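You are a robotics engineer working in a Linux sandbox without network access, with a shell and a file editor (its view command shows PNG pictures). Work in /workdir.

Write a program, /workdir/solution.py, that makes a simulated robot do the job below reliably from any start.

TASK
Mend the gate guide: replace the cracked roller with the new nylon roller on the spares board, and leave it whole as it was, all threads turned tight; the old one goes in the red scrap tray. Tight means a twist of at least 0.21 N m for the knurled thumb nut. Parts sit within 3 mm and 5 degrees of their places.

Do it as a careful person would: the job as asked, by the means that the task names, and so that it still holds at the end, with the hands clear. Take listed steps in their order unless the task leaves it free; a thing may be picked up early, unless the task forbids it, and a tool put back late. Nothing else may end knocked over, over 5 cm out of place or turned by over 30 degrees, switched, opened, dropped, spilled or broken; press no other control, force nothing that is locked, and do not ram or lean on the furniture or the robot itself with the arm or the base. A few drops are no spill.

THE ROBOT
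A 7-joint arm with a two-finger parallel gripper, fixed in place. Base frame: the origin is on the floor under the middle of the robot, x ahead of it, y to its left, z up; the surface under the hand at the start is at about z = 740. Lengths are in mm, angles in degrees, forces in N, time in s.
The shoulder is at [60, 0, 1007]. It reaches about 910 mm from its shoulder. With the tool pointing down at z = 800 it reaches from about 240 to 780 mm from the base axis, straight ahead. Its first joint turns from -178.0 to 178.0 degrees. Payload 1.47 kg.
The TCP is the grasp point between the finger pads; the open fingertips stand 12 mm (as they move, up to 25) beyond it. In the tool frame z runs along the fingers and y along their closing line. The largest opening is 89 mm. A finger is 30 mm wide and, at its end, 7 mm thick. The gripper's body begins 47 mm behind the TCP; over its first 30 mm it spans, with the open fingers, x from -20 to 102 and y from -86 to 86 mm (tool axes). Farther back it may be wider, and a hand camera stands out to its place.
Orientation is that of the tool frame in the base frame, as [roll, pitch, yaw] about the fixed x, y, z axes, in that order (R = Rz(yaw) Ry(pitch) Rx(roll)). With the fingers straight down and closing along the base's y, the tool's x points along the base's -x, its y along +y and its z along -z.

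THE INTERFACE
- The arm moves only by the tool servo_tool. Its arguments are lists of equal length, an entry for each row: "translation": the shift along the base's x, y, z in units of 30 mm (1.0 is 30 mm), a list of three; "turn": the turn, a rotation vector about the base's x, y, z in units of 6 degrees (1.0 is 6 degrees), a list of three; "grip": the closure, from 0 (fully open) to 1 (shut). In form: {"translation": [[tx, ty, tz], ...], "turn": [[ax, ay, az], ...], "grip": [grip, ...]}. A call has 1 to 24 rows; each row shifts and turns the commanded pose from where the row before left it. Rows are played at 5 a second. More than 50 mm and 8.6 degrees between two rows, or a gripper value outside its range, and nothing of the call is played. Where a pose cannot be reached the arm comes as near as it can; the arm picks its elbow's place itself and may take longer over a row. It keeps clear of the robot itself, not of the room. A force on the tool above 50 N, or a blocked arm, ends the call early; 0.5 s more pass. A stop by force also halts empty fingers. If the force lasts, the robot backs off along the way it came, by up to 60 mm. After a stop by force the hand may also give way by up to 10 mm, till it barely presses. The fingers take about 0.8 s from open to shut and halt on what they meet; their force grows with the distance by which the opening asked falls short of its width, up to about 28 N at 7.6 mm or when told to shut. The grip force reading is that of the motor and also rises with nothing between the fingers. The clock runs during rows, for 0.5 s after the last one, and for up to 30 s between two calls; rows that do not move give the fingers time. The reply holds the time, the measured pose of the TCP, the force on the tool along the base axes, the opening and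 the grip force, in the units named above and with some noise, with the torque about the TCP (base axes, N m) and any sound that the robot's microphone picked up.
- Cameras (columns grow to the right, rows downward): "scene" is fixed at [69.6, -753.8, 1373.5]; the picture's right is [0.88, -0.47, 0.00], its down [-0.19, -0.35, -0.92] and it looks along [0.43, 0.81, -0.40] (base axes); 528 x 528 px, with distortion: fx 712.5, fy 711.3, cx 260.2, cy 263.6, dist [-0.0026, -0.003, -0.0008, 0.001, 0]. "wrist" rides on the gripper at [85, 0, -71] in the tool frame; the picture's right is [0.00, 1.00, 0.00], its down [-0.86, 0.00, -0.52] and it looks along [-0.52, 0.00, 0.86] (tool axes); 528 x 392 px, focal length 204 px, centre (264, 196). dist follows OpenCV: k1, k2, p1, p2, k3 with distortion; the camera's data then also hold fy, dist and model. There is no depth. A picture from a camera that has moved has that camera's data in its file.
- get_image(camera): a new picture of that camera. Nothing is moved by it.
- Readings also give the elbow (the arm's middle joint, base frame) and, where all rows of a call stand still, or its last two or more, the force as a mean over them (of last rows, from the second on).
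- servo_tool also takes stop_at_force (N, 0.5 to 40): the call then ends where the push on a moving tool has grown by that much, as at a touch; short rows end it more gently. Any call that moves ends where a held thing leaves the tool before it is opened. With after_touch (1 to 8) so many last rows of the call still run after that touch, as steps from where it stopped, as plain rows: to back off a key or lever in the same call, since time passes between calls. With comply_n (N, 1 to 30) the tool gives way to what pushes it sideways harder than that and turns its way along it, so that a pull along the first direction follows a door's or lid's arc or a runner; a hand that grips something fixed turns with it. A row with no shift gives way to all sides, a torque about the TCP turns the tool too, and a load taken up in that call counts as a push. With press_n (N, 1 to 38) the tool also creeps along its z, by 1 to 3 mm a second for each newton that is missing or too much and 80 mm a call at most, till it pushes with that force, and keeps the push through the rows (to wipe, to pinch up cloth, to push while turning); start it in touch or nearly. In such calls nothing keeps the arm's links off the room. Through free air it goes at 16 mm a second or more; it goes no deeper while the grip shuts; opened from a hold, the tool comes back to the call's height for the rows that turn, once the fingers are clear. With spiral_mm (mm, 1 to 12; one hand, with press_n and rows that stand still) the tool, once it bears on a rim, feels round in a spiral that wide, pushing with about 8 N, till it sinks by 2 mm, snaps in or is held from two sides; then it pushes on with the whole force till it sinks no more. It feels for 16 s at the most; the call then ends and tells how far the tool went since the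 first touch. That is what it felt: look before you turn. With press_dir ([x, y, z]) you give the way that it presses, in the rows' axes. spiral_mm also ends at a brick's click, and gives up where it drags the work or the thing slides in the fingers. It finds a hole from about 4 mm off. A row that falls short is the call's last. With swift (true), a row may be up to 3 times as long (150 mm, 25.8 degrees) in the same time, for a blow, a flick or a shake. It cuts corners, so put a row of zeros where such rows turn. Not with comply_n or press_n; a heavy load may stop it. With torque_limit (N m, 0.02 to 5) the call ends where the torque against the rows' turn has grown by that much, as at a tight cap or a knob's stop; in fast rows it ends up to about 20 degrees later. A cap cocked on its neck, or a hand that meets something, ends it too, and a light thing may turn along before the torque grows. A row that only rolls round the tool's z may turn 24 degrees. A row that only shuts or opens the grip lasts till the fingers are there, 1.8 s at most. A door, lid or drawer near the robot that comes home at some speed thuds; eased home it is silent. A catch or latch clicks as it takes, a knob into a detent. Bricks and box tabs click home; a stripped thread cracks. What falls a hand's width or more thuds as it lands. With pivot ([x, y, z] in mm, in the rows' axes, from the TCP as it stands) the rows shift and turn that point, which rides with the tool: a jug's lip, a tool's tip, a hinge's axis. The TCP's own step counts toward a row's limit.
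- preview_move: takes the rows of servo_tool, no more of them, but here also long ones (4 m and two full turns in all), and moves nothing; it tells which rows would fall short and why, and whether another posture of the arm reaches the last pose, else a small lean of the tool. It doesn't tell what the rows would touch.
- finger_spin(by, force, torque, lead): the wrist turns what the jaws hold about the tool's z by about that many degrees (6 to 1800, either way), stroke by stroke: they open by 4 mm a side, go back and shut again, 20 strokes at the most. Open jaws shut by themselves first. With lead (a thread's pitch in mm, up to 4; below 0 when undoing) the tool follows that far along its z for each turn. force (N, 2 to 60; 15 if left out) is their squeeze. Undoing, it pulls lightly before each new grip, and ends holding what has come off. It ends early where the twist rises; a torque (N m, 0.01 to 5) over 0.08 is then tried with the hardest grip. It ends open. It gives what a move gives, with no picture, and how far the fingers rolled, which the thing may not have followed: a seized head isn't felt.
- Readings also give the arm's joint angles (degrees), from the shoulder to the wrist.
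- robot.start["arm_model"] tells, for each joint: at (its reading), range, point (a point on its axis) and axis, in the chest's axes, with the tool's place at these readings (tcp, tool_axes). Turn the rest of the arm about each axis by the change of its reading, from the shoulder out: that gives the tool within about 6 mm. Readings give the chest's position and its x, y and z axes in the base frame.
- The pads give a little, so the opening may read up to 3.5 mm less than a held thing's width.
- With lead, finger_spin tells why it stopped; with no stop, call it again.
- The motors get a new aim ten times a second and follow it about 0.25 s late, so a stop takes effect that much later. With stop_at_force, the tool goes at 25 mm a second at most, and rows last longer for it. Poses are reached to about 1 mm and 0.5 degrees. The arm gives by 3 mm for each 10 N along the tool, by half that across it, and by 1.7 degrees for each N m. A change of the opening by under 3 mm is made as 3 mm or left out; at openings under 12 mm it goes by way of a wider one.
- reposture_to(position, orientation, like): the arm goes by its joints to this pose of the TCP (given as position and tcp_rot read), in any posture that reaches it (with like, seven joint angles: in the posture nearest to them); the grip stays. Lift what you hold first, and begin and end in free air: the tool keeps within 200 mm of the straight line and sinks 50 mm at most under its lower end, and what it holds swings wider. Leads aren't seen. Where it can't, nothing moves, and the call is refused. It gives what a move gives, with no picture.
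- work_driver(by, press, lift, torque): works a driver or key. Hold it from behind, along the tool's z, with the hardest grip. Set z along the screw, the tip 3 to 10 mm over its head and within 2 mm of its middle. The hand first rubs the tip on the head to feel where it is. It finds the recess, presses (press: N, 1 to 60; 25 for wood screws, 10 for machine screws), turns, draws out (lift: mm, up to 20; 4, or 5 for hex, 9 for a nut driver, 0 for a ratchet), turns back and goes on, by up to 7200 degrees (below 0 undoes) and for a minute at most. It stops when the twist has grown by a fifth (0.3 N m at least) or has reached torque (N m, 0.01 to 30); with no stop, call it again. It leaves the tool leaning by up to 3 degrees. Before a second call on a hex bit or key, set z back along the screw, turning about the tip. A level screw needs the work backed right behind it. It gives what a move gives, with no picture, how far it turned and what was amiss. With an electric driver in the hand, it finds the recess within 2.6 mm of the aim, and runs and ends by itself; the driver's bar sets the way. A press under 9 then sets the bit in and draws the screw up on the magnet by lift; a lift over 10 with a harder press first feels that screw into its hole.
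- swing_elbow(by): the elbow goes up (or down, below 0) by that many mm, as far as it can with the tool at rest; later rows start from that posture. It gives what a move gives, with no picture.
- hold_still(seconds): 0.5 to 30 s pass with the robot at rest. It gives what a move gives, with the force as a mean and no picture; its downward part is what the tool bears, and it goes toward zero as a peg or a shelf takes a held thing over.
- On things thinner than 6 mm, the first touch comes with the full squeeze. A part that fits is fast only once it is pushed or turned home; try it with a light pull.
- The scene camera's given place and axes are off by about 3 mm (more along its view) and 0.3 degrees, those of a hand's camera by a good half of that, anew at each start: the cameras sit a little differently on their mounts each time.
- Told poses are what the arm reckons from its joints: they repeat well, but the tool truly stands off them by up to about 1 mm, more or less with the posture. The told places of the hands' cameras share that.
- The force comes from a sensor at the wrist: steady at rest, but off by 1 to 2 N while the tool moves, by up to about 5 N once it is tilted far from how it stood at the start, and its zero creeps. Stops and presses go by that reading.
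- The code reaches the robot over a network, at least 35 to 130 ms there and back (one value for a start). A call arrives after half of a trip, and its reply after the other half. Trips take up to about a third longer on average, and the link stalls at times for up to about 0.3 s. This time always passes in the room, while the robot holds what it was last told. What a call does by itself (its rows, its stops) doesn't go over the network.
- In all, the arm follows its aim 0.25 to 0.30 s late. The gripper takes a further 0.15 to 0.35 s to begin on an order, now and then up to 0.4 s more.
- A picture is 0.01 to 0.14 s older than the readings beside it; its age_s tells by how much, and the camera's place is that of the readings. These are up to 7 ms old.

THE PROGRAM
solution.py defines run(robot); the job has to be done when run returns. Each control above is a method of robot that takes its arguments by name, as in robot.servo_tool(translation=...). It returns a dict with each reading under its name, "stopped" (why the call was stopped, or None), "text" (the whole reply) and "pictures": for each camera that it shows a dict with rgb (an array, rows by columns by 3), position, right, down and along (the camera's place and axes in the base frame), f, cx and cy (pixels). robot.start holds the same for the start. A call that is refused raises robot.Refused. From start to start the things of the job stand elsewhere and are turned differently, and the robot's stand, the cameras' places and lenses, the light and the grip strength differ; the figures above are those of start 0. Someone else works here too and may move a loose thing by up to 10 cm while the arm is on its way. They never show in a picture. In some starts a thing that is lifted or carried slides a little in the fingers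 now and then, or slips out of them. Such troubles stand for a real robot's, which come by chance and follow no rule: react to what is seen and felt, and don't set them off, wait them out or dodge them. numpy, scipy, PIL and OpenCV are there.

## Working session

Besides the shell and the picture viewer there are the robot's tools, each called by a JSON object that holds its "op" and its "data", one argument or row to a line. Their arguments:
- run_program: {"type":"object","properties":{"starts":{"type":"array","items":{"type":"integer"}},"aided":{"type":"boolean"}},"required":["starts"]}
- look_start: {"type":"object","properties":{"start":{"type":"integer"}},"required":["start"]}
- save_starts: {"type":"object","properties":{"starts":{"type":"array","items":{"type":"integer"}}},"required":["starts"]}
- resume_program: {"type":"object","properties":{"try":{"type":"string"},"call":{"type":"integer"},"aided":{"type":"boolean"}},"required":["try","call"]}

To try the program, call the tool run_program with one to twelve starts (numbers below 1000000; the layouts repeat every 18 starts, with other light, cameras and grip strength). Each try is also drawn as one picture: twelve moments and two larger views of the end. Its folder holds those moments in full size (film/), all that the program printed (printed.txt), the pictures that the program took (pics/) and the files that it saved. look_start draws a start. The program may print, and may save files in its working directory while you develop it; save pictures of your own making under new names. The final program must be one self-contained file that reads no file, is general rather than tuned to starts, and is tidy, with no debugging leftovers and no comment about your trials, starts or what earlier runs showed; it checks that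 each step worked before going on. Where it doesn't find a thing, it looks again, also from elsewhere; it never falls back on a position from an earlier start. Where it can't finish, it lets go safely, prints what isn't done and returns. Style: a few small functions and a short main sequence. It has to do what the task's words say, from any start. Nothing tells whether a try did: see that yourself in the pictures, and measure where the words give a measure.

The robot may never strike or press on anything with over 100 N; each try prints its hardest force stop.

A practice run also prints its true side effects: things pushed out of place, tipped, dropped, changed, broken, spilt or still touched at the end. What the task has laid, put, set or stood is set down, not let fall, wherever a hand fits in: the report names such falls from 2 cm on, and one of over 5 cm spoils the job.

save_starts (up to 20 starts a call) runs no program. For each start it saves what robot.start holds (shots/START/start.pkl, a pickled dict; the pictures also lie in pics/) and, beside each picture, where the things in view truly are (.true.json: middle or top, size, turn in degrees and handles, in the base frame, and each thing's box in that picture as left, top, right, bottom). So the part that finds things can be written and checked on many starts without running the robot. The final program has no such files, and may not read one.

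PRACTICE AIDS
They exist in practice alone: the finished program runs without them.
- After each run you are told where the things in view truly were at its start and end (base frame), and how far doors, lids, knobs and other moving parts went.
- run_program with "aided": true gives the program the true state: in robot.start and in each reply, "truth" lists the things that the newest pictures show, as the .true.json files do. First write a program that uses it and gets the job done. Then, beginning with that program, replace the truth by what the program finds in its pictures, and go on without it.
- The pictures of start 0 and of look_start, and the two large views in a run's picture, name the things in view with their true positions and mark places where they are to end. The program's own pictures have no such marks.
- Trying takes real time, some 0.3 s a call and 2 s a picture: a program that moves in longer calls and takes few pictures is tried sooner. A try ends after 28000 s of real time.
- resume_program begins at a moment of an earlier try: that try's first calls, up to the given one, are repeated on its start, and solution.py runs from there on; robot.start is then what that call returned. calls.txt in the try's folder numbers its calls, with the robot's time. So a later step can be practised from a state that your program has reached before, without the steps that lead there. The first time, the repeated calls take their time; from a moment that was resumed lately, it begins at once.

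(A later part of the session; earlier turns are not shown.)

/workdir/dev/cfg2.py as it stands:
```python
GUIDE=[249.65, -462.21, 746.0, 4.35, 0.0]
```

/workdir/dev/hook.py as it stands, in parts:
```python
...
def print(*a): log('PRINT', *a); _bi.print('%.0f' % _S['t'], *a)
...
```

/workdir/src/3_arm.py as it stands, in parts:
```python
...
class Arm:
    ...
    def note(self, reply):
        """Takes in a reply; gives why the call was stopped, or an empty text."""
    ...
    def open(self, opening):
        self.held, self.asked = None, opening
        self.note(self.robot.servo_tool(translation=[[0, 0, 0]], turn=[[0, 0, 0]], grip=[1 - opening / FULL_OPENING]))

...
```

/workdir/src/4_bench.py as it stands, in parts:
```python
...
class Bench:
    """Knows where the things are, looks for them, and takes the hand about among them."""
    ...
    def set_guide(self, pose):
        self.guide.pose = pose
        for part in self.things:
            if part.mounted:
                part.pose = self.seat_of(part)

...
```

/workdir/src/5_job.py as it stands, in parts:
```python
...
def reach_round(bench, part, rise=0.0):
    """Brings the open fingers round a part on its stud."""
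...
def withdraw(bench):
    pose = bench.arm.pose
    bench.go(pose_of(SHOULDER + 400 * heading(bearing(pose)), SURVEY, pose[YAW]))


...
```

```bash
cd /workdir && cat src/5_job.py; ls dev runs; cat dev/build.sh dev/hook.py dev/drop.py dev/tight.py dev/e8.py dev/cfg2.py
```

```text
# ---------------------------------------------------------------- handling

def grasp_pose(part, yaw, lean, tilt):
    """The hand's pose with the pads on the part's middle, as deep as there is room under them."""
    along = -np.clip(lean / 2.5, -9, 9) if tilt % 180 == 0 else 0
    pose = hand_pose(part.pose, (along, 0, fingertip(part.width) - 8), yaw, lean)
    lowest = part.pose[Z] - part.depth(part.pose) + (part.finger_room if tilt == 0 else 2)
    pose[Z] = over_table(pose, hand_boxes(part.width)[:4]) - TABLE + lowest
    return pose


def plan_grasp(bench, part):
    """The best clear grasp (pose, opening, the part's tilt along the hand's heading). For a fallen
    part that is the one from which leaning the hand brings it nearest to upright."""
    yaw, tilt = part.pose[3:]
    if part.round and tilt % 180 == 0:
        ways = [(bench.guide.pose[YAW] + turn, tilt) for turn in range(0, 360, 15)]
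    else:
        ways = [(yaw, tilt), (yaw + 180, -tilt)][:2 if part.round else 1]
    if tilt:
        ways += [(yaw, tilt - math.copysign(360 if part.collar else 180, tilt)) for yaw, tilt in ways]

    def cost(choice):
        spare, (yaw, tilt), lean = choice
        left = 0 if part is bench.old else tilt + lean - np.clip(tilt + lean, LEAN_BACK, LEAN_OUT)
        wanted = bearing(part.pose) if lean else bench.guide.pose[YAW]
        return 3 * abs(left) + abs(lean) + 0.03 * abs(wrap(yaw - wanted)) - 3 * spare

    points = bench.obstacles(part)
    for spare, (yaw, tilt), lean in sorted(itertools.product((20, 9), ways, range(LEAN_BACK, LEAN_OUT, 7)), key=cost):
        pose, boxes = grasp_pose(part, yaw, lean, tilt), hand_boxes(part.width + spare)
        if reachable(pose) and reachable(shifted(pose, 50 * UP)) and over_table(pose, boxes[4:]) < pose[Z] - 4:
            clear = over_things(pose, boxes, points, 3)
            if clear < pose[Z] + 2 and bench.arm.can_reach(pose):
                return pose, part.width + spare, tilt
    raise Mishap("there is no room to take hold of it")


def pick_up(bench, part, grasp):
    """Hovers over a loose part, makes sure that it is still there, and grips it."""
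    arm, (pose, opening, tilt) = bench.arm, grasp
    bench.go(pose, opening)
    seen, quality = fit_thing([bench.picture()], part, part.pose, (X, Y), (4, 2, 2))
    if quality < 0.25 or gap(seen, part.pose) > 6:
        raise Mishap("it has moved")
    if not part.round:                                  # its end lies right under the camera, so this is the best measure
        pose, part.pose = pose + seen - part.pose, seen
    arm.settle(pose_of(pose, arm.pose[Z], *pose[3:]))
    if arm.feel(pose, 5, 25) and arm.pose[Z] > pose[Z] + 2:
        raise Mishap("something is in the fingers' way")
    arm.grip(part, tilt)


def free_spot(bench):
    """The hand's pose for standing the held part on free table in front of the guide."""
    arm, part, guide = bench.arm, bench.arm.held, bench.guide.pose
    lean, points, boxes = np.clip(arm.slant, LEAN_BACK, LEAN_OUT), bench.obstacles(part), hand_boxes(part.width + 20)
    again = LEAN_BACK if abs(arm.slant - lean) > 45 else 0
    spots, front = bench.spots[bench.spots[:, 3] > 55], guide[:3] - 130 * heading(bearing(guide))
    costs = [gap(spot, front) + 0.3 * gap(spot, part.pose) - 0.7 * min(spot[3], 100) for spot in spots]
    for spot in spots[np.argsort(costs)]:
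        turns = [bearing(spot) + turn for turn in (0, 30, -30, 60, -60)]
        for yaw in turns if abs(lean) > 5 else [guide[YAW], *turns]:
            rest = pose_of(spot, TABLE, yaw, arm.slant - lean)
            rest[Z] += part.depth(rest)
            rim = placed(part.outline, rest)
            room = bench.spots[np.linalg.norm(bench.spots[:, None, :2] - rim[:4, :2], axis=2).argmin(axis=0), 3]
            if room.min() < 35 or np.linalg.norm(points[:, None, :2] - placed(part.body[::7], rest)[:, :2], axis=2).min() < 42:
                continue
            poses = [hand_pose(rest, arm.offset, yaw, tilt) for tilt in (lean, again)]
            if all(reachable(pose) and over_things(pose, boxes, points, 8) < pose[Z] for pose in poses):
                if arm.can_reach(poses[0]):
                    return poses[0]
    raise Mishap("there is no free place for it")


def set_down(bench, pose):
    """Lowers the held part till it or the hand bears, and lets go."""
    arm, part = bench.arm, bench.arm.held
    bench.go(pose)
    low = pose_of(pose, max(pose[Z] - 8, over_table(pose, hand_boxes(part.width)) - 2), *pose[3:])
    if arm.feel(low, 2.5) and arm.pose[Z] > pose[Z] + 4:
        arm.feel(low, 4)
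    if arm.pose[Z] > max(pose[Z], low[Z]) + 16:
        bench.spots[np.linalg.norm(bench.spots[:, :2] - pose[:2], axis=1) < 70, 3] = 0
        raise Mishap("something is under it")
    part.pose[Z] = pose[Z] + part.pose[Z] - arm.pose[Z]
    arm.open(part.width + 16)


def let_go(bench):
    """Frees the hand after a mishap: a part is put down, never dropped."""
    arm = bench.arm
    if arm.held:
        arm.held.mounted = False
        set_down(bench, free_spot(bench))
    elif arm.opening < 45:
        arm.open(min(arm.opening + 14, FULL_OPENING))


# ---------------------------------------------------------------- the steps of the job

def reach_round(bench, part, rise=0.0):
    """Brings the open fingers round a part on its stud."""
    part.pose = shifted(bench.seat_of(part), np.clip(rise, 0, NUT_RISE) * UP)
    pose = grasp_pose(part, part.pose[YAW], 0, 0)
    bench.go(pose, part.width + 18)
    bench.arm.settle(pose_of(pose, bench.arm.pose[Z], pose[YAW]))
    if bench.arm.feel(pose, 5, 25) and bench.arm.pose[Z] > pose[Z] + 2:
        raise Mishap("something is in the fingers' way")
    bench.arm.settle(pose)


def unscrew(bench, nut):
    for _ in range(12):
        reach_round(bench, nut, bench.rise_of(nut))
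        if "still held" in bench.arm.spin(-1, 0.6):
            nut.pose = shifted(bench.seat_of(nut), (NUT_RISE + 2) * UP)
            nut.pose[:2] = bench.arm.pose[:2]
            return bench.arm.hold(nut)
    raise Mishap("it doesn't come off")


def tighten(bench, nut):
    """Turns a nut till the twist is reached with the nut down on the bridge."""
    for _ in range(8):
        tight = "rose to the torque" in bench.arm.spin(1, TIGHT)
        rise = bench.rise_of(nut)
        if tight and rise < 2:
            return
        reach_round(bench, nut, rise)
    raise Mishap("it doesn't get tight")


def take(bench, part):
    """Ends with the part in the hand, off its stud."""
    arm = bench.arm
    if not part.mounted:
        return pick_up(bench, part, plan_grasp(bench, part))
    if part in bench.nuts:
        unscrew(bench, part)
    else:
        bench.look_at_guide()
        reach_round(bench, part)
        part.mounted = False
        arm.grip(part)
        part.mounted = True
    arm.lift(STUD_TIP + 2 + part.foot - part.pose[Z])
    part.mounted = False


def lay_aside(bench, part):
    if not part.mounted:
        bench.find(part)
    take(bench, part)
    set_down(bench, free_spot(bench))


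def scrap(bench, part):
    for _ in range(TRIES):
        bench.find_tray()
        if not part.mounted:
            bench.find(part)
            if bench.tray.covers(part.pose, 12) and part.pose[Z] < TABLE + 32:
                return
        take(bench, part)
        arm, middle = bench.arm, bench.tray.pose
        rest = pose_of(middle, TABLE + 4 + part.depth(part.pose))
        poses = [hand_pose(rest, arm.offset, yaw, arm.pose[TILT] + lean)
                 for lean in (0, 10, 20, 30) for yaw in (arm.pose[YAW], bearing(rest))]
        set_down(bench, next((pose for pose in poses if reachable(shifted(pose, 50 * UP))), poses[-1]))
    raise Mishap("it doesn't stay in the tray")


def slide_on(bench, part):
    """Lowers the held part over its stud. Where it catches, it tries again a little to each side."""
    arm, seat = bench.arm, bench.seat_of(part)
    rise, slack = (NUT_RISE, 2.0) if part in bench.nuts else (0.0, 6.0)
    home = hand_pose(shifted(seat, rise * UP), arm.offset, seat[YAW], arm.slant)
    bench.go(home)
    height = min(arm.pose[Z], home[Z] + STUD_TIP + 4 + part.foot - seat[Z] - rise)
    for radius, angle in [(0, 0), *itertools.product((1.1, 2.2), (180, 0, 130, 310, 230, 50, 90, 270))]:
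        aim = shifted(home, radius * heading(seat[YAW] + angle))
        arm.settle(pose_of(aim, height, *aim[3:]))
        if not arm.feel(shifted(aim, -6 * UP), 4):
            raise Mishap("it met no seat")
        if arm.pose[Z] < home[Z] + slack:
            part.mounted = True
            return
        height = arm.pose[Z] + 3
        arm.lift(3)
    raise Mishap("it doesn't go onto its stud")


def fetch(bench, part):
    """Ends with the part upright in the hand, or found on its stud. One that has fallen over or is
    hard to get at is first stood on free table."""
    for _ in range(TRIES):
        bench.find(part)
        if part.mounted:
            return
        pose, _, tilt = grasp = plan_grasp(bench, part)
        if not pose[TILT] and not tilt:
            bench.look_at_guide()
            return pick_up(bench, part, grasp)
        pick_up(bench, part, grasp)
        set_down(bench, free_spot(bench))
    raise Mishap("it doesn't stand upright")


def put_on(bench, part):
    if not part.mounted:
        fetch(bench, part)
    if bench.arm.held:
        slide_on(bench, part)
    elif part in bench.nuts:
        reach_round(bench, part, bench.rise_of(part))
    if part in bench.nuts:
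        return tighten(bench, part)
    bench.arm.open(part.width + 16)
    bench.rise_of(part)


def attempt(bench, what, step, *arguments):
    """Does a step, again after each mishap; tells whether it got done."""
    for _ in range(TRIES):
        try:
            let_go(bench)
            step(bench, *arguments)
            return True
        except (Mishap, bench.arm.robot.Refused) as mishap:
            print(f"{what}: {mishap}")
    return False


def withdraw(bench):
    pose = bench.arm.pose
    bench.go(pose_of(SHOULDER + 400 * heading(bearing(pose)), SURVEY, pose[YAW]))


def run(robot):
    bench = Bench(robot)
    steps = [("find the guide", Bench.survey), ("find the scrap tray", Bench.find_tray),
             ("find the new roller", Bench.find, bench.new)]
    steps += [(f"take off the {part.name}", lay_aside, part) for part in (*bench.nuts, bench.bridge, bench.spacer)]
    steps += [("put the cracked roller in the scrap tray", scrap, bench.old)]
    steps += [(f"put on the {part.name}", put_on, part) for part in (bench.new, bench.spacer, bench.bridge, *bench.nuts)]
    while steps and attempt(bench, *steps[0]):
        steps.pop(0)
    attempt(bench, "take the hand away", withdraw)
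    print("Not done: " + "; ".join(step[0] for step in steps) if steps else "The gate guide is mended.")
dev:
base.py
build.sh
bundle.py
cfg.py
cfg2.py
col.py
drop.py
e1.py
e2.py
e3.py
e4.py
e5.py
e6.py
e7.py
e8.py
ed.py
fv.py
hook.py
hov.py
ins.py
lay.py
lg.sh
lib.py
look1.py
look2.py
look3.py
mont.py
ov.py
rep.py
short.sh
t1.py
t2.py
t3.py
t4.py
t5.py
t6.py
t7.py
t8.py
tight.py

runs:
002_start0
003_start0
004_start0
005_start1
005_start10
005_start11
005_start12
005_start14
005_start15
005_start2
005_start5
005_start8
005_start9
006_start13
006_start16
006_start3
006_start4
006_start6
006_start7
007_start0
007_start5
008_start0
008_start5
009_start0
010_start0
011_start1
011_start10
011_start12
011_start5
012_start1
012_start10
012_start12
012_start5
013_start15
013_start2
013_start3
013_start9
014_start12
#!/bin/sh
# usage: build.sh [extra dev files]; no argument gives the final program
cd /workdir && cat src/[1-9]_*.py "$@" > solution.py && python3 -m py_compile solution.py && rm -rf __pycache__ && wc -l solution.py


# ======== development hooks ========
import pickle as _pk, time as _time, builtins as _bi, traceback as _tb
np.set_printoptions(precision=2, suppress=True, linewidth=220)
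_LOG = open('log.txt', 'w'); _S = {'t': 0, 'n': 0, 'truth': None, 'bench': None}
def log(*a): _bi.print('%6.1f' % _S['t'], *a, file=_LOG, flush=True)
def print(*a): log('PRINT', *a); _bi.print('%.0f' % _S['t'], *a)
class _Robot:
    def __init__(s, r): s.r = r; s.start = r.start; s.Refused = r.Refused; s.calls = 0; s.last = r.start
    def __getattr__(s, name):
        def call(**kw):
            rep = getattr(s.r, name)(**kw); s.calls += 1
            if rep.get('truth'): _S['truth'] = rep['truth']
            if name == 'get_image':
                p = dict(rep['pictures'][kw['camera']]); p['truth'] = rep.get('truth'); p['w'] = s.last['gripper_width']; p['tcp'] = s.last['position']
                p['tag'] = _tb.extract_stack()[-4].name if _tb.extract_stack()[-4].name != 'w' else _tb.extract_stack()[-5].name
                p['mount'] = _S['bench'].camera.mount; p['wood'] = _S['bench'].camera.wood
                p['things'] = [(t.name, None if t.pose is None else t.pose.copy(), t.mounted) for t in _S['bench'].things]
                _pk.dump(p, open('p%03d.pkl' % _S['n'], 'wb')); log('   pic', _S['n'], p['tag'], 'call', s.calls); _S['n'] += 1
            elif name == 'preview_move':
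                if 'fall short' in rep['text']: log('   preview', rep['text'][:200])
            else:
                _S['t'] = rep['time']; s.last = rep
                if name != 'hold_still':
                    log('     #%d' % s.calls, name[:6], len(kw.get('grip', [])), kw.get('stop_at_force', ''), rep['position'], rep['tcp_rot'], 'F', rep['wrist_force'], 'Mz', rep['moment'][2], 'w', rep['gripper_width'],
                        'j', [round(rep['joint angles'][k]) for k in (2, 4, 6)], rep.get('fingers rolled', ''), (rep['stopped'] or '')[:90])
            return rep
        return call
def _short(v):
    if isinstance(v, Thing): return v.name + ('' if v.pose is None else str(v.pose))
    if isinstance(v, (Bench, Arm, Picture)): return ''
    if isinstance(v, (list, tuple)): return '(' + ' '.join(_short(x) for x in v[:4]) + ')'
    if isinstance(v, np.ndarray) and v.size > 8: return '..'
    return '%.2f' % v if isinstance(v, float) else str(v)
def _truth(v):
    if not isinstance(v, Thing) or v.pose is None or not _S['truth']: return ''
    key = {'new roller': 'nylon roller', 'guide': 'gate guide base', 'tray': 'red scrap', 'placard': 'leaflet'}.get(v.name, v.name)
    T = [t for t in _S['truth'] if key in t['name'] and 'centre' in t]
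    if not T: return 'TRUTH none'
    t = min(T, key=lambda t: gap(t['centre'], v.pose)); return 'TRUTH %s %s %s' % (t['centre'], t['yaw'], t['tilt'])
def _wrap(owner, name, before=True):
    f = owner[name] if isinstance(owner, dict) else getattr(owner, name)
    def w(*a, **k):
        if before: log('>', name, *[_short(x) for x in a[:2]])
        t0 = _time.process_time(); r = f(*a, **k)
        log('<', name, *[_short(x) for x in a[1:2]], '=', _short(r), *[_truth(x) for x in a[1:2]], 'cpu %.1f' % (_time.process_time() - t0)); return r
    if isinstance(owner, dict): owner[name] = w
    else: setattr(owner, name, w)
_fit = fit
def fit(pictures, solids, pose, free, *a, **k):
    r = _fit(pictures, solids, pose, free, *a, **k)
    if _tb.extract_stack()[-3].name != 'recognise': log('    fit', solids[0][1], len(solids), 'from', np.array(pose), 'by', r[0] - pose, 'q %.2f' % r[1], pictures[0].camera.mount if k else '')
    elif r[1] > 0.4: log('      hyp', r[0], 'q %.2f' % r[1])
    return r
_track = track
def track(*a):
    r = _track(*a); log('    track', r[0], 'like %.2f' % r[1]); return r
for _n in ('lay_aside', 'scrap', 'put_on', 'slide_on', 'pick_up', 'set_down', 'unscrew', 'tighten'): _wrap(globals(), _n)
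for _n in ('plan_grasp', 'free_spot', 'patches', 'find_placard'): _wrap(globals(), _n, False)
for _n in ('find', 'rise_of', 'find_tray', 'survey'): _wrap(Bench, _n)
_init = Bench.__init__
def _init2(self, robot): _init(self, robot); _S['bench'] = self
Bench.__init__ = _init2
_run = run
def run(robot):
    _run(_Robot(robot))


# ======== development: injected drops ========
import random as _rd
_servo0 = _Robot.__getattr__
def _getattr(s, name):
    call = _servo0(s, name)
    if name != 'servo_tool': return call
    def servo(**kw):
        b = _S['bench']; part = b.arm.held if b else None
        if 'rng' not in _S: _S['rng'] = _rd.Random(int(s.start['pictures']['wrist']['rgb'].sum()) + SEED); _S['drops'] = {}; _S['part'] = None
        rng = _S['rng']
        if part is not _S['part']:
            _S['part'] = part
            if part is not None:
                key = (id(part), b.new.mounted or not b.old.mounted and b.tray.covers(b.old.pose))
                _S['rows'] = rng.uniform(1, 28) if rng.random() < PDROP.get(part.name, PDROP['all']) and not _S['drops'].get(key) else 1e9
                if _S['rows'] < 1e9: _S['drops'][key] = 1
        n = len(kw['grip'])
        if part is None or kw['grip'][0] < 1: return call(**kw)
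        if _S['rows'] >= n: _S['rows'] -= n; return call(**kw)
        k = int(_S['rows']); _S['rows'] = 1e9; m = min(n, k + 3)
        g = 1 - (part.width + 8) / 89
        kw2 = dict(kw, translation=kw['translation'][:m], turn=kw['turn'][:m], grip=[1.0] * k + [g] * (m - k))
        call(**kw2); z = dict(translation=[[0, 0, 0]], turn=[[0, 0, 0]])
        rep = call(grip=[g], **z); log('PRINT', 'DROP', part.name, 'at', (np.array(rep['position']) - b.guide.pose[:3]) @ thing_axes(b.guide.pose) + (0, 0, 746))
        return call(grip=[1.0], **z)
    return servo
_Robot.__getattr__ = _getattr


# ======== development: tightness check ========
_run2 = run
def run(robot):
    _run2(robot); b = _S['bench']; r = b.arm.robot
    for nut in b.nuts:
        if not nut.mounted: continue
        b.look_at_guide(); log('PRINT before', _truth(nut)); reach_round(b, nut); b.arm.open(0); m0 = r.hold_still(seconds=1)['moment'][2]
        for i in range(12):
            rep = r.servo_tool(translation=[[0, 0, 0]] * 3, turn=[[0, 0, -0.4 / 6], [0, 0, 0], [0, 0, 0]], grip=[1] * 3); b.arm.note(rep)
            log('PRINT twist', rep['tcp_rot'][2], round(rep['moment'][2] - m0, 2))
            if abs(rep['moment'][2] - m0) > 0.25: break
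        b.arm.open(48); b.look_at_guide(); log('PRINT after', _truth(nut))
    withdraw(b)
def run(robot):
    b=Bench(robot); b.set_guide(np.array(GUIDE)); arm=b.arm; f=open('e8.txt','w')
    def truth():
        r=robot.get_image(camera='scene'); return [(t['centre'],t['yaw']) for t in r['truth'] if 'nut' in t['name'] or 'base' in t['name']]
    for nut,sign in zip(b.nuts,(-1,1)):
        print('before',truth(),file=f); reach_round(b,nut); arm.open(0); m0=robot.hold_still(seconds=1)['moment'][2]; out=[]
        for i in range(30):
            rep=robot.servo_tool(translation=[[0,0,0]]*2,turn=[[0,0,sign*0.5/6],[0,0,0]],grip=[1]*2); arm.note(rep)
            out.append((rep['tcp_rot'][2],round(rep['moment'][2]-m0,2)))
            if abs(out[-1][1])>0.33: break
        print(sign,out,file=f); arm.open(48); withdraw(b); print('after',truth(),file=f)
GUIDE=[249.65, -462.21, 746.0, 4.35, 0.0]
```

```bash
cd /workdir && tail -8 runs/012_start12/calls.txt | cut -c1-200; cat > dev/e8.py <<'EOF'
class Camera:
    def __init__(s, start): s.mount=np.zeros(6); s.wood=np.ones(3)
def run(robot):
    b=Bench(robot); b.set_guide(np.array(GUIDE)); arm=b.arm; f=open('e8.txt','w')
    def truth():
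        r=robot.get_image(camera='scene'); return [(t['centre'],t['yaw']) for t in r['truth'] if 'nut' in t['name'] or 'base' in t['name']]
    for nut,sign in zip(b.nuts,(-1,1)):
        print('before',truth(),file=f,flush=True); reach_round(b,nut); arm.open(0); m0=robot.hold_still(seconds=1)['moment'][2]; out=[]
        for i in range(30):
            rep=robot.servo_tool(translation=[[0,0,0]]*2,turn=[[0,0,sign*0.5/6],[0,0,0]],grip=[1]*2); arm.note(rep)
            out.append((rep['tcp_rot'][2],round(rep['moment'][2]-m0,2)))
            if abs(out[-1][1])>0.33: break
        print(sign,out,file=f,flush=True); arm.open(48); withdraw(b); print('after',truth(),file=f,flush=True)
EOF
dev/build.sh dev/cfg2.py dev/e8.py
```

```text
328 1101.3 s servo_tool
329 1102.4 s servo_tool
330 1178.6 s finger_spin
331 1180.0 s servo_tool
332 1182.7 s servo_tool
333 1183.8 s hold_still
334 1184.0 s get_image
335 1186.6 s servo_tool
1023 solution.py
```

{"op": "resume_program", "data": {
  "try": "runs/012_start12",
  "call": 335,
  "aided": true
}}

```text
start 12: the program ran to its end; ended at 1288 s after 85 calls; force stops 0; side effects: none; picture: runs/015_start12/film.png
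truly, at the start (base frame, mm): gate guide base middle [251.0, -466.0, 789.0], turned -175.0 degrees; nylon roller middle [296.0, -462.0, 786.0], turned -175.0 degrees; roller spacer middle [296.0, -462.0, 812.0], turned -175.0 degrees; nylon roller middle [254.0, -590.0, 760.0], turned 144.0 degrees; roller spacer middle [206.0, -469.0, 812.0], turned -175.0 degrees; guide bridge middle [251.0, -466.0, 823.0], turned -175.0 degrees; knurled thumb nut middle [296.0, -462.0, 835.0], turned -175.0 degrees; knurled thumb nut middle [206.0, -469.0, 835.0], turned -175.0 degrees; cracked roller middle [206.0, -469.0, 786.0], turned -175.0 degrees; guide scrap top [-8.0, -557.0, 744.0], turned -172.0 degrees; red scrap tray middle [-8.0, -557.0, 757.0], turned -172.0 degrees; leaflet middle [260.0, -750.0, 873.0], turned 180.0 degrees
truly, at the end (base frame, mm): gate guide base middle [250.0, -463.0, 789.0], turned -176.0 degrees; nylon roller middle [294.0, -460.0, 786.0], turned -176.0 degrees; roller spacer middle [294.0, -460.0, 812.0], turned -176.0 degrees; nylon roller middle [204.0, -467.0, 786.0], turned 144.0 degrees; roller spacer middle [205.0, -466.0, 812.0], turned -178.0 degrees; guide bridge middle [250.0, -463.0, 823.0], turned -176.0 degrees; knurled thumb nut middle [295.0, -460.0, 835.0], turned -1.0 degrees; knurled thumb nut middle [205.0, -467.0, 835.0], turned 118.0 degrees; cracked roller middle [-7.0, -556.0, 764.0], turned -175.0 degrees; guide scrap top [-8.0, -557.0, 744.0], turned -172.0 degrees; red scrap tray middle [-8.0, -557.0, 757.0], turned -172.0 degrees; leaflet middle [260.0, -750.0, 873.0], turned 180.0 degrees
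```

```bash
cd /workdir && cat runs/015_start12/e8.txt; ls runs/015_start12
```

```text
before [([250.0, -463.0, 789.0], -176.0), ([295.0, -460.0, 835.0], 1.0), ([205.0, -467.0, 835.0], 104.0)]
-1 [(4.3, 0.25), (4.1, 0.23), (3.4, 0.25), (2.8, 0.31), (2.2, 0.25), (2.0, 0.28), (1.3, 0.29), (1.1, 0.16), (0.5, 0.25), (-0.2, 0.24), (-0.4, 0.22), (-1.1, 0.25), (-1.8, 0.22), (-2.0, 0.25), (-2.7, 0.25), (-2.9, 0.24), (-3.7, 0.23), (-4.0, 0.24), (-4.7, 0.23), (-5.0, 0.23), (-5.8, 0.17), (-6.1, 0.15), (-6.8, 0.2), (-7.1, 0.17), (-7.9, 0.1), (-8.4, 0.12), (-8.7, 0.1), (-9.3, 0.15), (-9.8, 0.17), (-10.1, 0.15)]
after [([250.0, -463.0, 789.0], -176.0), ([295.0, -460.0, 835.0], -1.0), ([205.0, -467.0, 835.0], 104.0)]
before [([250.0, -463.0, 789.0], -176.0), ([295.0, -460.0, 835.0], -1.0), ([205.0, -467.0, 835.0], 104.0)]
1 [(4.7, -0.1), (5.0, -0.07), (5.8, -0.12), (6.1, -0.06), (6.9, -0.14), (7.2, -0.08), (7.6, -0.09), (8.5, -0.08), (8.8, -0.03), (9.2, -0.05), (9.6, -0.02), (10.5, 0.01), (10.9, 0.02), (11.2, -0.06), (11.8, 0.0), (12.2, -0.01), (12.8, -0.04), (13.2, 0.04), (13.9, 0.03), (14.3, -0.01), (14.7, 0.02), (15.4, 0.02), (15.8, 0.03), (16.2, 0.02), (16.9, 0.01), (17.3, 0.02), (17.7, 0.02), (18.4, 0.01), (18.9, 0.03), (19.3, 0.03)]
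after [([250.0, -463.0, 789.0], -176.0), ([295.0, -460.0, 835.0], -1.0), ([205.0, -467.0, 835.0], 118.0)]
calls.txt
e8.txt
film
film.png
pics
printed.txt
solution.py
```

```bash
cd /workdir && grep -h "finger" runs/012_start*/log.txt | cut -c1-260 | tail -32; cat runs/012_start12/printed.txt
```

```text
 215.3      #59 finger 0  [556.8, 346.4, 860.4] [179.8, -0.4, -146.0] F [0.2, 0.1, 0.6] Mz 0.0 w 44.8 j [44, -30, -161] -850.0 
 284.7      #73 finger 0  [557.0, 345.9, 868.8] [179.5, 0.3, -146.0] F [0.1, 0.1, -0.1] Mz 0.0 w 30.0 j [44, -29, -162] -670.0 it has come off its thread and is still held
 378.3      #92 finger 0  [546.9, 256.6, 857.9] [-179.4, -0.5, -145.7] F [0.1, 0.1, 0.5] Mz 0.0 w 44.8 j [44, -25, -170] -850.0 
 459.1      #103 finger 0  [547.3, 256.7, 861.7] [-179.7, 0.6, -146.4] F [0.2, 0.3, 0.6] Mz 0.0 w 44.8 j [42, -23, -170] -850.0 
 508.2      #113 finger 0  [546.3, 257.1, 868.6] [-179.8, -0.5, -146.1] F [0.1, 0.3, 0.0] Mz -0.01 w 29.2 j [43, -23, -171] -490.0 it has come off its thread and is still held
 517.2 PRINT take off the thumb nut: the fingers don't hold it
 893.6      #318 finger 0  [557.8, 347.9, 861.5] [179.2, 0.2, -146.9] F [0.8, 0.0, 0.3] Mz 0.01 w 45.2 j [-20, 14, 173] 1130.0 
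 983.7      #329 finger 0  [557.9, 348.3, 854.7] [-179.6, 0.8, -16.3] F [0.9, -0.2, 0.7] Mz 0.0 w 44.8 j [3, -1, 52] 1029.0 the twist at the wrist rose to the torque asked for
1085.5      #353 finger 0  [548.5, 258.4, 859.9] [-179.1, -0.4, -136.2] F [0.7, -0.3, 0.7] Mz -0.01 w 44.8 j [-13, 5, 161] 1120.0 
1180.3      #365 finger 0  [548.7, 258.3, 856.6] [-179.8, 0.0, -28.7] F [0.7, -0.2, 0.4] Mz 0.0 w 44.8 j [3, -1, 57] 1051.0 the twist at the wrist rose to the torque asked for
 136.7      #43 finger 0  [295.5, -461.1, 859.8] [179.4, -0.2, 114.4] F [0.0, -0.1, 0.1] Mz 0.0 w 45.3 j [16, -5, -174] -840.0 
 212.9      #51 finger 0  [295.9, -461.1, 861.4] [-179.7, -0.8, 94.9] F [0.1, 0.0, 0.1] Mz -0.02 w 44.7 j [-2, 1, -158] -810.0 
 286.4      #59 finger 0  [295.4, -460.4, 868.7] [179.3, 0.1, 95.0] F [0.0, -0.2, -0.6] Mz 0.0 w 29.7 j [-6, 3, -160] -810.0 it has come off its thread and is still held
 375.1      #75 finger 0  [205.7, -468.3, 858.6] [179.2, 0.3, 85.2] F [0.0, -0.4, 0.3] Mz -0.01 w 45.3 j [-14, 5, -162] -800.0 
 451.8      #85 finger 0  [206.1, -467.7, 860.8] [-179.6, -0.6, 74.3] F [0.1, -0.5, 0.2] Mz -0.02 w 44.7 j [-16, 5, -150] -790.0 
 512.4      #96 finger 0  [206.3, -467.6, 867.7] [179.7, -0.3, 74.3] F [0.0, -0.1, -0.6] Mz -0.02 w 29.7 j [-17, 5, -151] -610.0 it has come off its thread and is still held
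 877.5      #278 finger 0  [294.9, -459.7, 860.8] [-179.8, -0.8, 104.3] F [0.1, -0.3, -0.1] Mz 0.0 w 44.7 j [-58, 30, 172] 1160.0 
 970.1      #288 finger 0  [294.9, -460.3, 856.0] [-179.7, 0.7, -79.2] F [0.1, -0.2, -0.2] Mz 0.0 w 44.7 j [-30, 13, 7] 1012.0 the twist at the wrist rose to the torque asked for
1077.9      #314 finger 0  [205.3, -466.0, 860.6] [-179.6, 0.0, 94.3] F [0.1, -0.1, -0.2] Mz -0.01 w 44.7 j [-68, 32, 170] 1170.0 
1178.6      #330 finger 0  [204.8, -466.3, 857.1] [179.9, 0.0, -64.2] F [-0.1, -0.1, -0.1] Mz -0.01 w 44.7 j [-35, 11, -16] 1016.0 the twist at the wrist rose to the torque asked for
 133.3      #40 finger 0  [169.0, -527.3, 857.9] [-179.7, -0.5, 83.7] F [0.3, 0.0, -0.2] Mz -0.01 w 44.8 j [-4, 2, -163] -920.0 
 215.8      #49 finger 0  [169.1, -526.8, 862.7] [-179.2, -0.5, 83.6] F [0.0, 0.4, 0.0] Mz -0.01 w 44.8 j [-6, 2, -163] -920.0 
 276.0      #64 finger 0  [169.1, -527.2, 868.3] [-179.6, -0.1, 83.5] F [0.4, 0.3, -0.8] Mz -0.02 w 29.6 j [-6, 2, -163] -560.0 it has come off its thread and is still held
 367.7      #78 finger 0  [208.8, -445.9, 861.4] [-179.4, 0.0, 83.5] F [0.0, 0.2, -0.3] Mz -0.02 w 45.1 j [-17, 3, -157] -920.0 
 450.2      #88 finger 0  [208.7, -446.6, 864.3] [-179.3, 0.0, 83.9] F [0.1, 0.3, -0.3] Mz -0.03 w 44.8 j [-20, 3, -158] -920.0 
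 502.0      #96 finger 0  [207.9, -446.4, 869.1] [-179.9, 0.3, 73.9] F [0.0, 0.4, -1.0] Mz -0.03 w 29.6 j [-22, 4, -148] -550.0 it has come off its thread and is still held
 881.7      #302 finger 0  [168.4, -527.0, 859.9] [180.0, 0.7, 93.5] F [0.0, 0.2, -0.3] Mz -0.01 w 44.8 j [-59, 34, 165] 1050.0 
 966.8      #317 finger 0  [168.6, -527.3, 859.2] [-179.7, 0.5, 93.1] F [0.1, 0.5, -0.5] Mz -0.01 w 44.8 j [-63, 38, 163] 1050.0 
 997.1      #327 finger 0  [168.2, -527.2, 857.2] [179.9, 0.1, 151.9] F [0.1, 0.3, -0.2] Mz -0.01 w 44.8 j [-56, 32, 108] 83.0 the twist at the wrist rose to the torque asked for
1103.2      #355 finger 0  [207.5, -446.3, 861.2] [179.8, 0.5, 93.2] F [0.4, 0.5, 0.0] Mz -0.03 w 44.8 j [-70, 27, 175] 1050.0 
1187.0      #364 finger 0  [207.5, -445.6, 858.8] [-179.1, -0.3, 133.9] F [0.3, 0.7, 0.0] Mz -0.03 w 44.8 j [-40, 8, 149] 1010.0 
1228.6      #376 finger 0  [207.4, -446.2, 857.2] [-179.9, -0.3, -69.0] F [0.3, 0.7, 0.0] Mz -0.02 w 45.5 j [-27, 6, -7] 122.0 the twist at the wrist rose to the torque asked for
1187 The gate guide is mended.
```

```bash
cd /workdir && cat > dev/e8.py <<'EOF'
class Camera:
    def __init__(s, start): s.mount=np.zeros(6); s.wood=np.ones(3)
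def run(robot):
    b=Bench(robot); b.set_guide(np.array(GUIDE)); arm=b.arm; f=open('e8.txt','w')
    def truth():
        r=robot.get_image(camera='scene'); return [(t['centre'],t['yaw']) for t in r['truth'] if 'nut' in t['name'] or 'base' in t['name']]
    def mz(): return round(np.mean([robot.hold_still(seconds=0.5)['moment'][2] for _ in range(3)]),3)
    nut=b.nuts[1]
    print('before',truth(),file=f,flush=True); reach_round(b,nut); print('open',mz(),file=f); arm.open(0); print('shut',mz(),arm.opening,file=f); out=[]
    for i in range(14):
        rep=robot.servo_tool(translation=[[0,0,0]]*2,turn=[[0,0,0.3/6],[0,0,0]],grip=[1]*2); arm.note(rep)
        out.append((rep['tcp_rot'][2],rep['moment'][2],rep['finger_force']))
    print(out,file=f,flush=True); arm.open(48); print('open',mz(),file=f); withdraw(b); print('after',truth(),file=f,flush=True)
    nut=b.nuts[0]
    for tq in (0.3,0.4,0.6):
        reach_round(b,nut); rep=robot.finger_spin(by=180,lead=1.25,force=25,torque=tq); arm.note(rep); arm.asked=arm.opening
        print(tq,rep['text'],file=f); withdraw(b); print('after',truth(),file=f,flush=True)
EOF
dev/build.sh dev/cfg2.py dev/e8.py
```

```text
1027 solution.py
```

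{"op": "resume_program", "data": {
  "try": "runs/012_start12",
  "call": 335,
  "aided": true
}}

```text
start 12: the program ran to its end; ended at 1325 s after 79 calls; force stops 0; side effects: none; picture: runs/016_start12/film.png
truly, at the start (base frame, mm): gate guide base middle [251.0, -466.0, 789.0], turned -175.0 degrees; nylon roller middle [296.0, -462.0, 786.0], turned -175.0 degrees; roller spacer middle [296.0, -462.0, 812.0], turned -175.0 degrees; nylon roller middle [254.0, -590.0, 760.0], turned 144.0 degrees; roller spacer middle [206.0, -469.0, 812.0], turned -175.0 degrees; guide bridge middle [251.0, -466.0, 823.0], turned -175.0 degrees; knurled thumb nut middle [296.0, -462.0, 835.0], turned -175.0 degrees; knurled thumb nut middle [206.0, -469.0, 835.0], turned -175.0 degrees; cracked roller middle [206.0, -469.0, 786.0], turned -175.0 degrees; guide scrap top [-8.0, -557.0, 744.0], turned -172.0 degrees; red scrap tray middle [-8.0, -557.0, 757.0], turned -172.0 degrees; leaflet middle [260.0, -750.0, 873.0], turned 180.0 degrees
truly, at the end (base frame, mm): gate guide base middle [250.0, -463.0, 789.0], turned -176.0 degrees; nylon roller middle [295.0, -459.0, 786.0], turned -176.0 degrees; roller spacer middle [295.0, -459.0, 812.0], turned -176.0 degrees; nylon roller middle [205.0, -466.0, 786.0], turned 144.0 degrees; roller spacer middle [205.0, -466.0, 812.0], turned -178.0 degrees; guide bridge middle [250.0, -463.0, 823.0], turned -176.0 degrees; knurled thumb nut middle [295.0, -459.0, 835.0], turned -3.0 degrees; knurled thumb nut middle [205.0, -466.0, 835.0], turned 108.0 degrees; cracked roller middle [-7.0, -556.0, 764.0], turned -175.0 degrees; guide scrap top [-8.0, -557.0, 744.0], turned -172.0 degrees
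```

```bash
cd /workdir && cat runs/016_start12/e8.txt | cut -c1-900
```

```text
before [([250.0, -463.0, 789.0], -176.0), ([295.0, -460.0, 835.0], 1.0), ([205.0, -467.0, 835.0], 104.0)]
open -0.01
shut -0.073 29.7
[(4.4, -0.14, 27.9), (4.6, -0.22, 28.5), (4.9, -0.14, 27.9), (5.2, -0.14, 28.1), (5.5, -0.15, 28.1), (5.8, -0.16, 27.2), (6.1, -0.17, 28.0), (6.3, -0.11, 28.0), (6.6, -0.11, 28.1), (7.0, -0.18, 27.8), (7.3, -0.17, 27.4), (7.6, -0.1, 28.0), (7.9, -0.16, 28.1), (8.2, -0.11, 27.9)]
open -0.01
after [([250.0, -463.0, 789.0], -176.0), ([295.0, -460.0, 835.0], 1.0), ([205.0, -467.0, 835.0], 108.0)]
0.3 time: 1260.1
position: [294.5, -459.2, 856.3]
tcp_rot: [-179.9, 0.1, -13.2]
wrist_force: [-0.2, -0.1, -0.3]
mean force: [-0.23, -0.01, -0.23]
moment: [0.04, -0.05, -0.01]
gripper_width: 44.7
finger_force: 0.2
joint angles: [-36.6, 18.4, -28.1, 115.2, 11.3, 49.1, -57.8]
elbow: [155.1, -100.9, 1269.9]
chest position: [0.1, 0.1, 1007.0]
chest axes: [[1.0, 0.0, 0.0], [0.0, 1.0, 0.0], [0.0, 0.0, 1.0]]
fingers rolled: 16.0
strokes: 2
stopped: the twist at the wrist rose to the torque asked for
after [([250.0, -463.0, 789.0], -176.0), ([295.0, -460.0, 835.0], 1.0), ([205.0, -467.0, 835.0], 108.0)]
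0.4 time: 1291.8
position: [294.9, -459.4, 856.0]
tcp_rot: [179.9, 0.2, -35.4]
wrist_force: [-0.1, 0.1, -0.1]
mean force: [-0.17, 0.05, -0.04]
moment: [0.0, -0.03, -0.01]
gripper_width: 44.7
finger_force: 0.0
joint angles: [-30.5, 19.8, -34.7, 115.0, 14.4, 49.7, -37.6]
elbow: [165.1, -96.9, 1267.8]
chest position: [0.1, 0.1, 1007.0]
chest axes: [[1.0, 0.0, 0.0], [0.0, 1.0, 0.0], [0.0, 0.0, 1.0]]
fingers rolled: 36.0
strokes: 2
stopped: the twist at the wrist rose to the torque asked for
after [([250.0, -463.0, 789.0], -175.0), ([295.0, -459.0, 835.0], 0.0), ([205.0, -466.0, 835.0], 108.0)]
0.6 time: 1320.8
position: [292.9, -459.7, 856.1]
tcp_rot: [179.9, 0.0, -175.5]
wrist_force: [-0.2, 0.0, 0.0]
mean force: [-0.17, 0.45, -0.18]
moment: [0.03, -0.04, -0.02]
gripper_width: 44.7
finger_force: 0.1
joint angles: [-14.0, 26.2, -53.8, 114.4, 26.6, 52.6, 93.8]
elbow: [202.0, -79.2, 1256.0]
chest position: [0.1, 0.1, 1007.0]
chest axes: [[1.0, 0.0, 0.0], [0.0, 1.0, 0.0], [0.0, 0.0, 1.0]]
fingers rolled: 180.0
strokes: 2
after [([250.0, -463.0, 789.0], -176.0), ([295.0, -459.0, 835.0], -3.0), ([205.0, -466.0, 835.0], 108.0)]
```

```bash
cd /workdir && for r in runs/00[5-9]_* runs/01[0-3]_*; do [ -f $r/log.txt ] && grep -H -B0 "PRINT" $r/log.txt | grep -i "hold it\|DROP\|slip\|left the" | cut -c1-170; done | head -70; cat dev/rep.py dev/lib.py dev/t4.py dev/lg.sh
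```

```text
runs/008_start0/log.txt: 783.0 PRINT put on the spacer: the fingers don't hold it
runs/012_start1/log.txt: 797.3 PRINT put on the bridge: the fingers don't hold it
runs/012_start10/log.txt: 517.2 PRINT take off the thumb nut: the fingers don't hold it
runs/013_start15/log.txt: 315.5 PRINT DROP thumb nut at [ -1.67  51.34 869.5 ]
runs/013_start15/log.txt: 316.9 PRINT take off the thumb nut: the fingers don't hold it
runs/013_start2/log.txt: 616.2 PRINT DROP thumb nut at [-147.72   84.89  794.5 ]
runs/013_start2/log.txt: 617.7 PRINT take off the thumb nut: the fingers don't hold it
runs/013_start2/log.txt: 669.7 PRINT DROP bridge at [ -0.44   0.11 861.2 ]
runs/013_start2/log.txt: 671.2 PRINT take off the bridge: the fingers don't hold it
runs/013_start2/log.txt: 718.4 PRINT DROP spacer at [-233.84   94.15  788.5 ]
runs/013_start2/log.txt: 719.9 PRINT take off the spacer: the fingers don't hold it
runs/013_start2/log.txt: 776.6 PRINT DROP cracked roller at [-45.14  -0.37 876.  ]
runs/013_start2/log.txt: 778.0 PRINT put the cracked roller in the scrap tray: the fingers don't hold it
runs/013_start2/log.txt: 855.5 PRINT DROP new roller at [ 158.87 -117.88  820.9 ]
runs/013_start2/log.txt: 856.9 PRINT put on the new roller: the fingers don't hold it
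runs/013_start2/log.txt:1014.9 PRINT put on the bridge: the fingers don't hold it
runs/013_start2/log.txt:1090.7 PRINT DROP thumb nut at [ 45.16   0.32 876.2 ]
runs/013_start2/log.txt:1092.3 PRINT put on the thumb nut: the fingers don't hold it
runs/013_start3/log.txt: 667.3 PRINT DROP thumb nut at [-139.36   53.56  794.5 ]
runs/013_start3/log.txt: 668.7 PRINT take off the thumb nut: the fingers don't hold it
runs/013_start3/log.txt: 718.6 PRINT DROP bridge at [-20.28 161.1  787.9 ]
runs/013_start3/log.txt: 720.0 PRINT take off the bridge: the fingers don't hold it
runs/013_start3/log.txt: 946.9 PRINT DROP bridge at [ -1.67   0.87 874.4 ]
runs/013_start3/log.txt: 948.3 PRINT put on the bridge: the fingers don't hold it
runs/013_start9/log.txt: 727.0 PRINT take off the bridge: the fingers don't hold it
import sys,re
for run in sys.argv[1:]:
    T=open(run+'/log.txt').read().split('\n'); out=[]; ins=None; likes=[]
    for l in T:
        if ' finger ' in l:
            m=re.search(r'j \[.*?\] (\S*) ?(.*)',l); w=m.group(2)
            out.append('%s%s'%(m.group(1).split('.')[0],'' if not w else 'H' if 'still held' in w else 'T' if 'rose to the torque' in w else '<'+w[:60]+'>'))
        elif '< rise_of' in l: out.append('(%s)'%re.search(r'= (\S+)',l).group(1)[:4])
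        elif '> slide_on' in l: ins=0
        elif ins is not None and 'servo' in l and re.search(r'servo_ \d+ 4 ',l) and 'stopped' in l: ins+=1
        elif '< slide_on' in l: out.append('%s:%d'%(l.split()[3][:3],ins)); ins=None
        elif 'PRINT' in l: out.append('!%s %s!'%(l.split()[0],l.split('PRINT')[1][:75]))
        elif ' like ' in l: likes.append(float(l.split()[-1]))
        elif '< find ' in l and 'TRUTH [' in l:
            p=[float(v) for v in re.search(r'\[(.*?)\]',l).group(1).split()]; t=eval(re.search(r'TRUTH (\[.*?\])',l).group(1))
            d=((p[0]-t[0])**2+(p[1]-t[1])**2)**.5; tt=int(l.split(' cpu')[0].split()[-1])
            if d>3.2 or p[4] or tt>3: out.append('FIND%s%s/%s'%(l.split()[0],[round(v) for v in p],t+[tt]))
        elif 'repost' in l: out.append('REPOST')
    print(run.split('/')[-1],'like>=%.2f'%min(likes or [0]),' '.join(out))
import pickle,glob,time,sys
exec(''.join(open(f).read() for f in sorted(glob.glob('/workdir/src/[1-9]_*.py'))))
np.set_printoptions(precision=2,suppress=True,linewidth=220)
L=lambda f:pickle.load(open(f,'rb'))
class FR:
    def __init__(s,n): s.start=L(f'/workdir/shots/{n}/start.pkl')
def overlay(pic,data,items,S=4,pad=15):
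    im=cv2.resize(data['rgb'],None,fx=S,fy=S,interpolation=cv2.INTER_CUBIC)[:,:,::-1].copy(); allp=[]
    for solid,col,pose in items:
        pts,n,e,off=pic.trace(solid,col,pose,3); at=pic.project(placed(pts,pose)); allp.append(pic.project(placed(solid,pose)))
        for a,b in zip(at,e):
            cv2.circle(im,tuple(((a+.5)*S).astype(int)),1,(0,255,0),-1)
            if np.isfinite(b[0]): cv2.circle(im,tuple(((b+.5)*S).astype(int)),1,(0,0,255),-1)
    if not allp: return im
    allp=np.vstack(allp); lo=np.maximum((allp.min(0)-pad)*S,0).astype(int); hi=((allp.max(0)+pad)*S).astype(int)
    return im[lo[1]:hi[1],lo[0]:hi[0]]
def tile(ims,cols,out='/tmp/o.png'):
    h=max(i.shape[0] for i in ims); w=max(i.shape[1] for i in ims)
    rows=(len(ims)+cols-1)//cols; o=np.zeros((rows*h,cols*w,3),np.uint8)
    for k,i in enumerate(ims): o[k//cols*h:k//cols*h+i.shape[0],k%cols*w:k%cols*w+i.shape[1]]=i
    cv2.imwrite(out,o)
def saved(f):
    x=L(f); cam=Camera.__new__(Camera); cam.mount=x['mount']; cam.wood=x['wood']; return Picture(cam,x,x['w']),x
exec(open('/workdir/dev/lib.py').read())
def bench_at(run,n0,n):
    b=Bench(FR(n0)); x=L(f'/workdir/runs/{run}/p%03d.pkl'%n)
    for t,(name,pose,m) in zip(b.things,x['things']): t.pose=pose; t.mounted=m
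    return b
def ex(run,n0,n,get,near,hover=None):
    b=bench_at(run,n0,n); part=get(b); ps=[saved(f'/workdir/runs/{run}/p%03d.pkl'%k) for k in (n,n+1)]
    alike=[t for t in b.others(part) if t.name!='stud' and (t.colour==part.colour or (part.colour,t.colour)==('grey','white'))]
    pics=[p for p,x in ps]
    for p in pics:
        for t in alike: p.hide(placed(t.outline,t.pose))
    g=patches(pics,part,np.r_[near,765],160,TABLE+part.foot+np.array([0,12,26,45,66,80,94]),0.15)[:2]
    pose=recognise(pics,part,g)
    key={'new roller':'nylon'}.get(part.name,part.name)
    t=min([t for t in ps[1][1]['truth'] if key in t['name']],key=lambda t:gap(t['centre'],near))
    print(n,part.name,pose,'truth',t['centre'],t['tilt'],end=' ')
    if hover:
        h,_=saved(f'/workdir/runs/{run}/p%03d.pkl'%hover)
        print('hover',fit_thing([h],part,pose,(X,Y),(4,2,2))[0][:3]-pose[:3],'joint',fit_thing(pics+[h],part,pose,(X,Y,Z),(3,2))[0][:3],end='')
    print()
ex('008_start5',5,36,lambda b:b.new,(169,-527))
ex('008_start5',5,31,lambda b:b.new,(331,-511),34)
for n,near,h in ((53,(482,184),55),(56,(476,182),58),(59,(484,186),61),(62,(487,203),65)): ex('008_start0',0,n,lambda b:b.nuts[0],near,h)
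ex('008_start0',0,69,lambda b:b.nuts[1],(433,248),72)
#!/bin/sh
# lg.sh RUN from to [all]
if [ -n "$4" ]; then F='zzzz'; else F='     #\|    track\|fit grey 1'; fi
awk -v a=$2 -v b=$3 '$1>=a && $1<=b' /workdir/runs/$1/log.txt | grep -v "$F" | sed 's/  */ /g' | cut -c1-200
```

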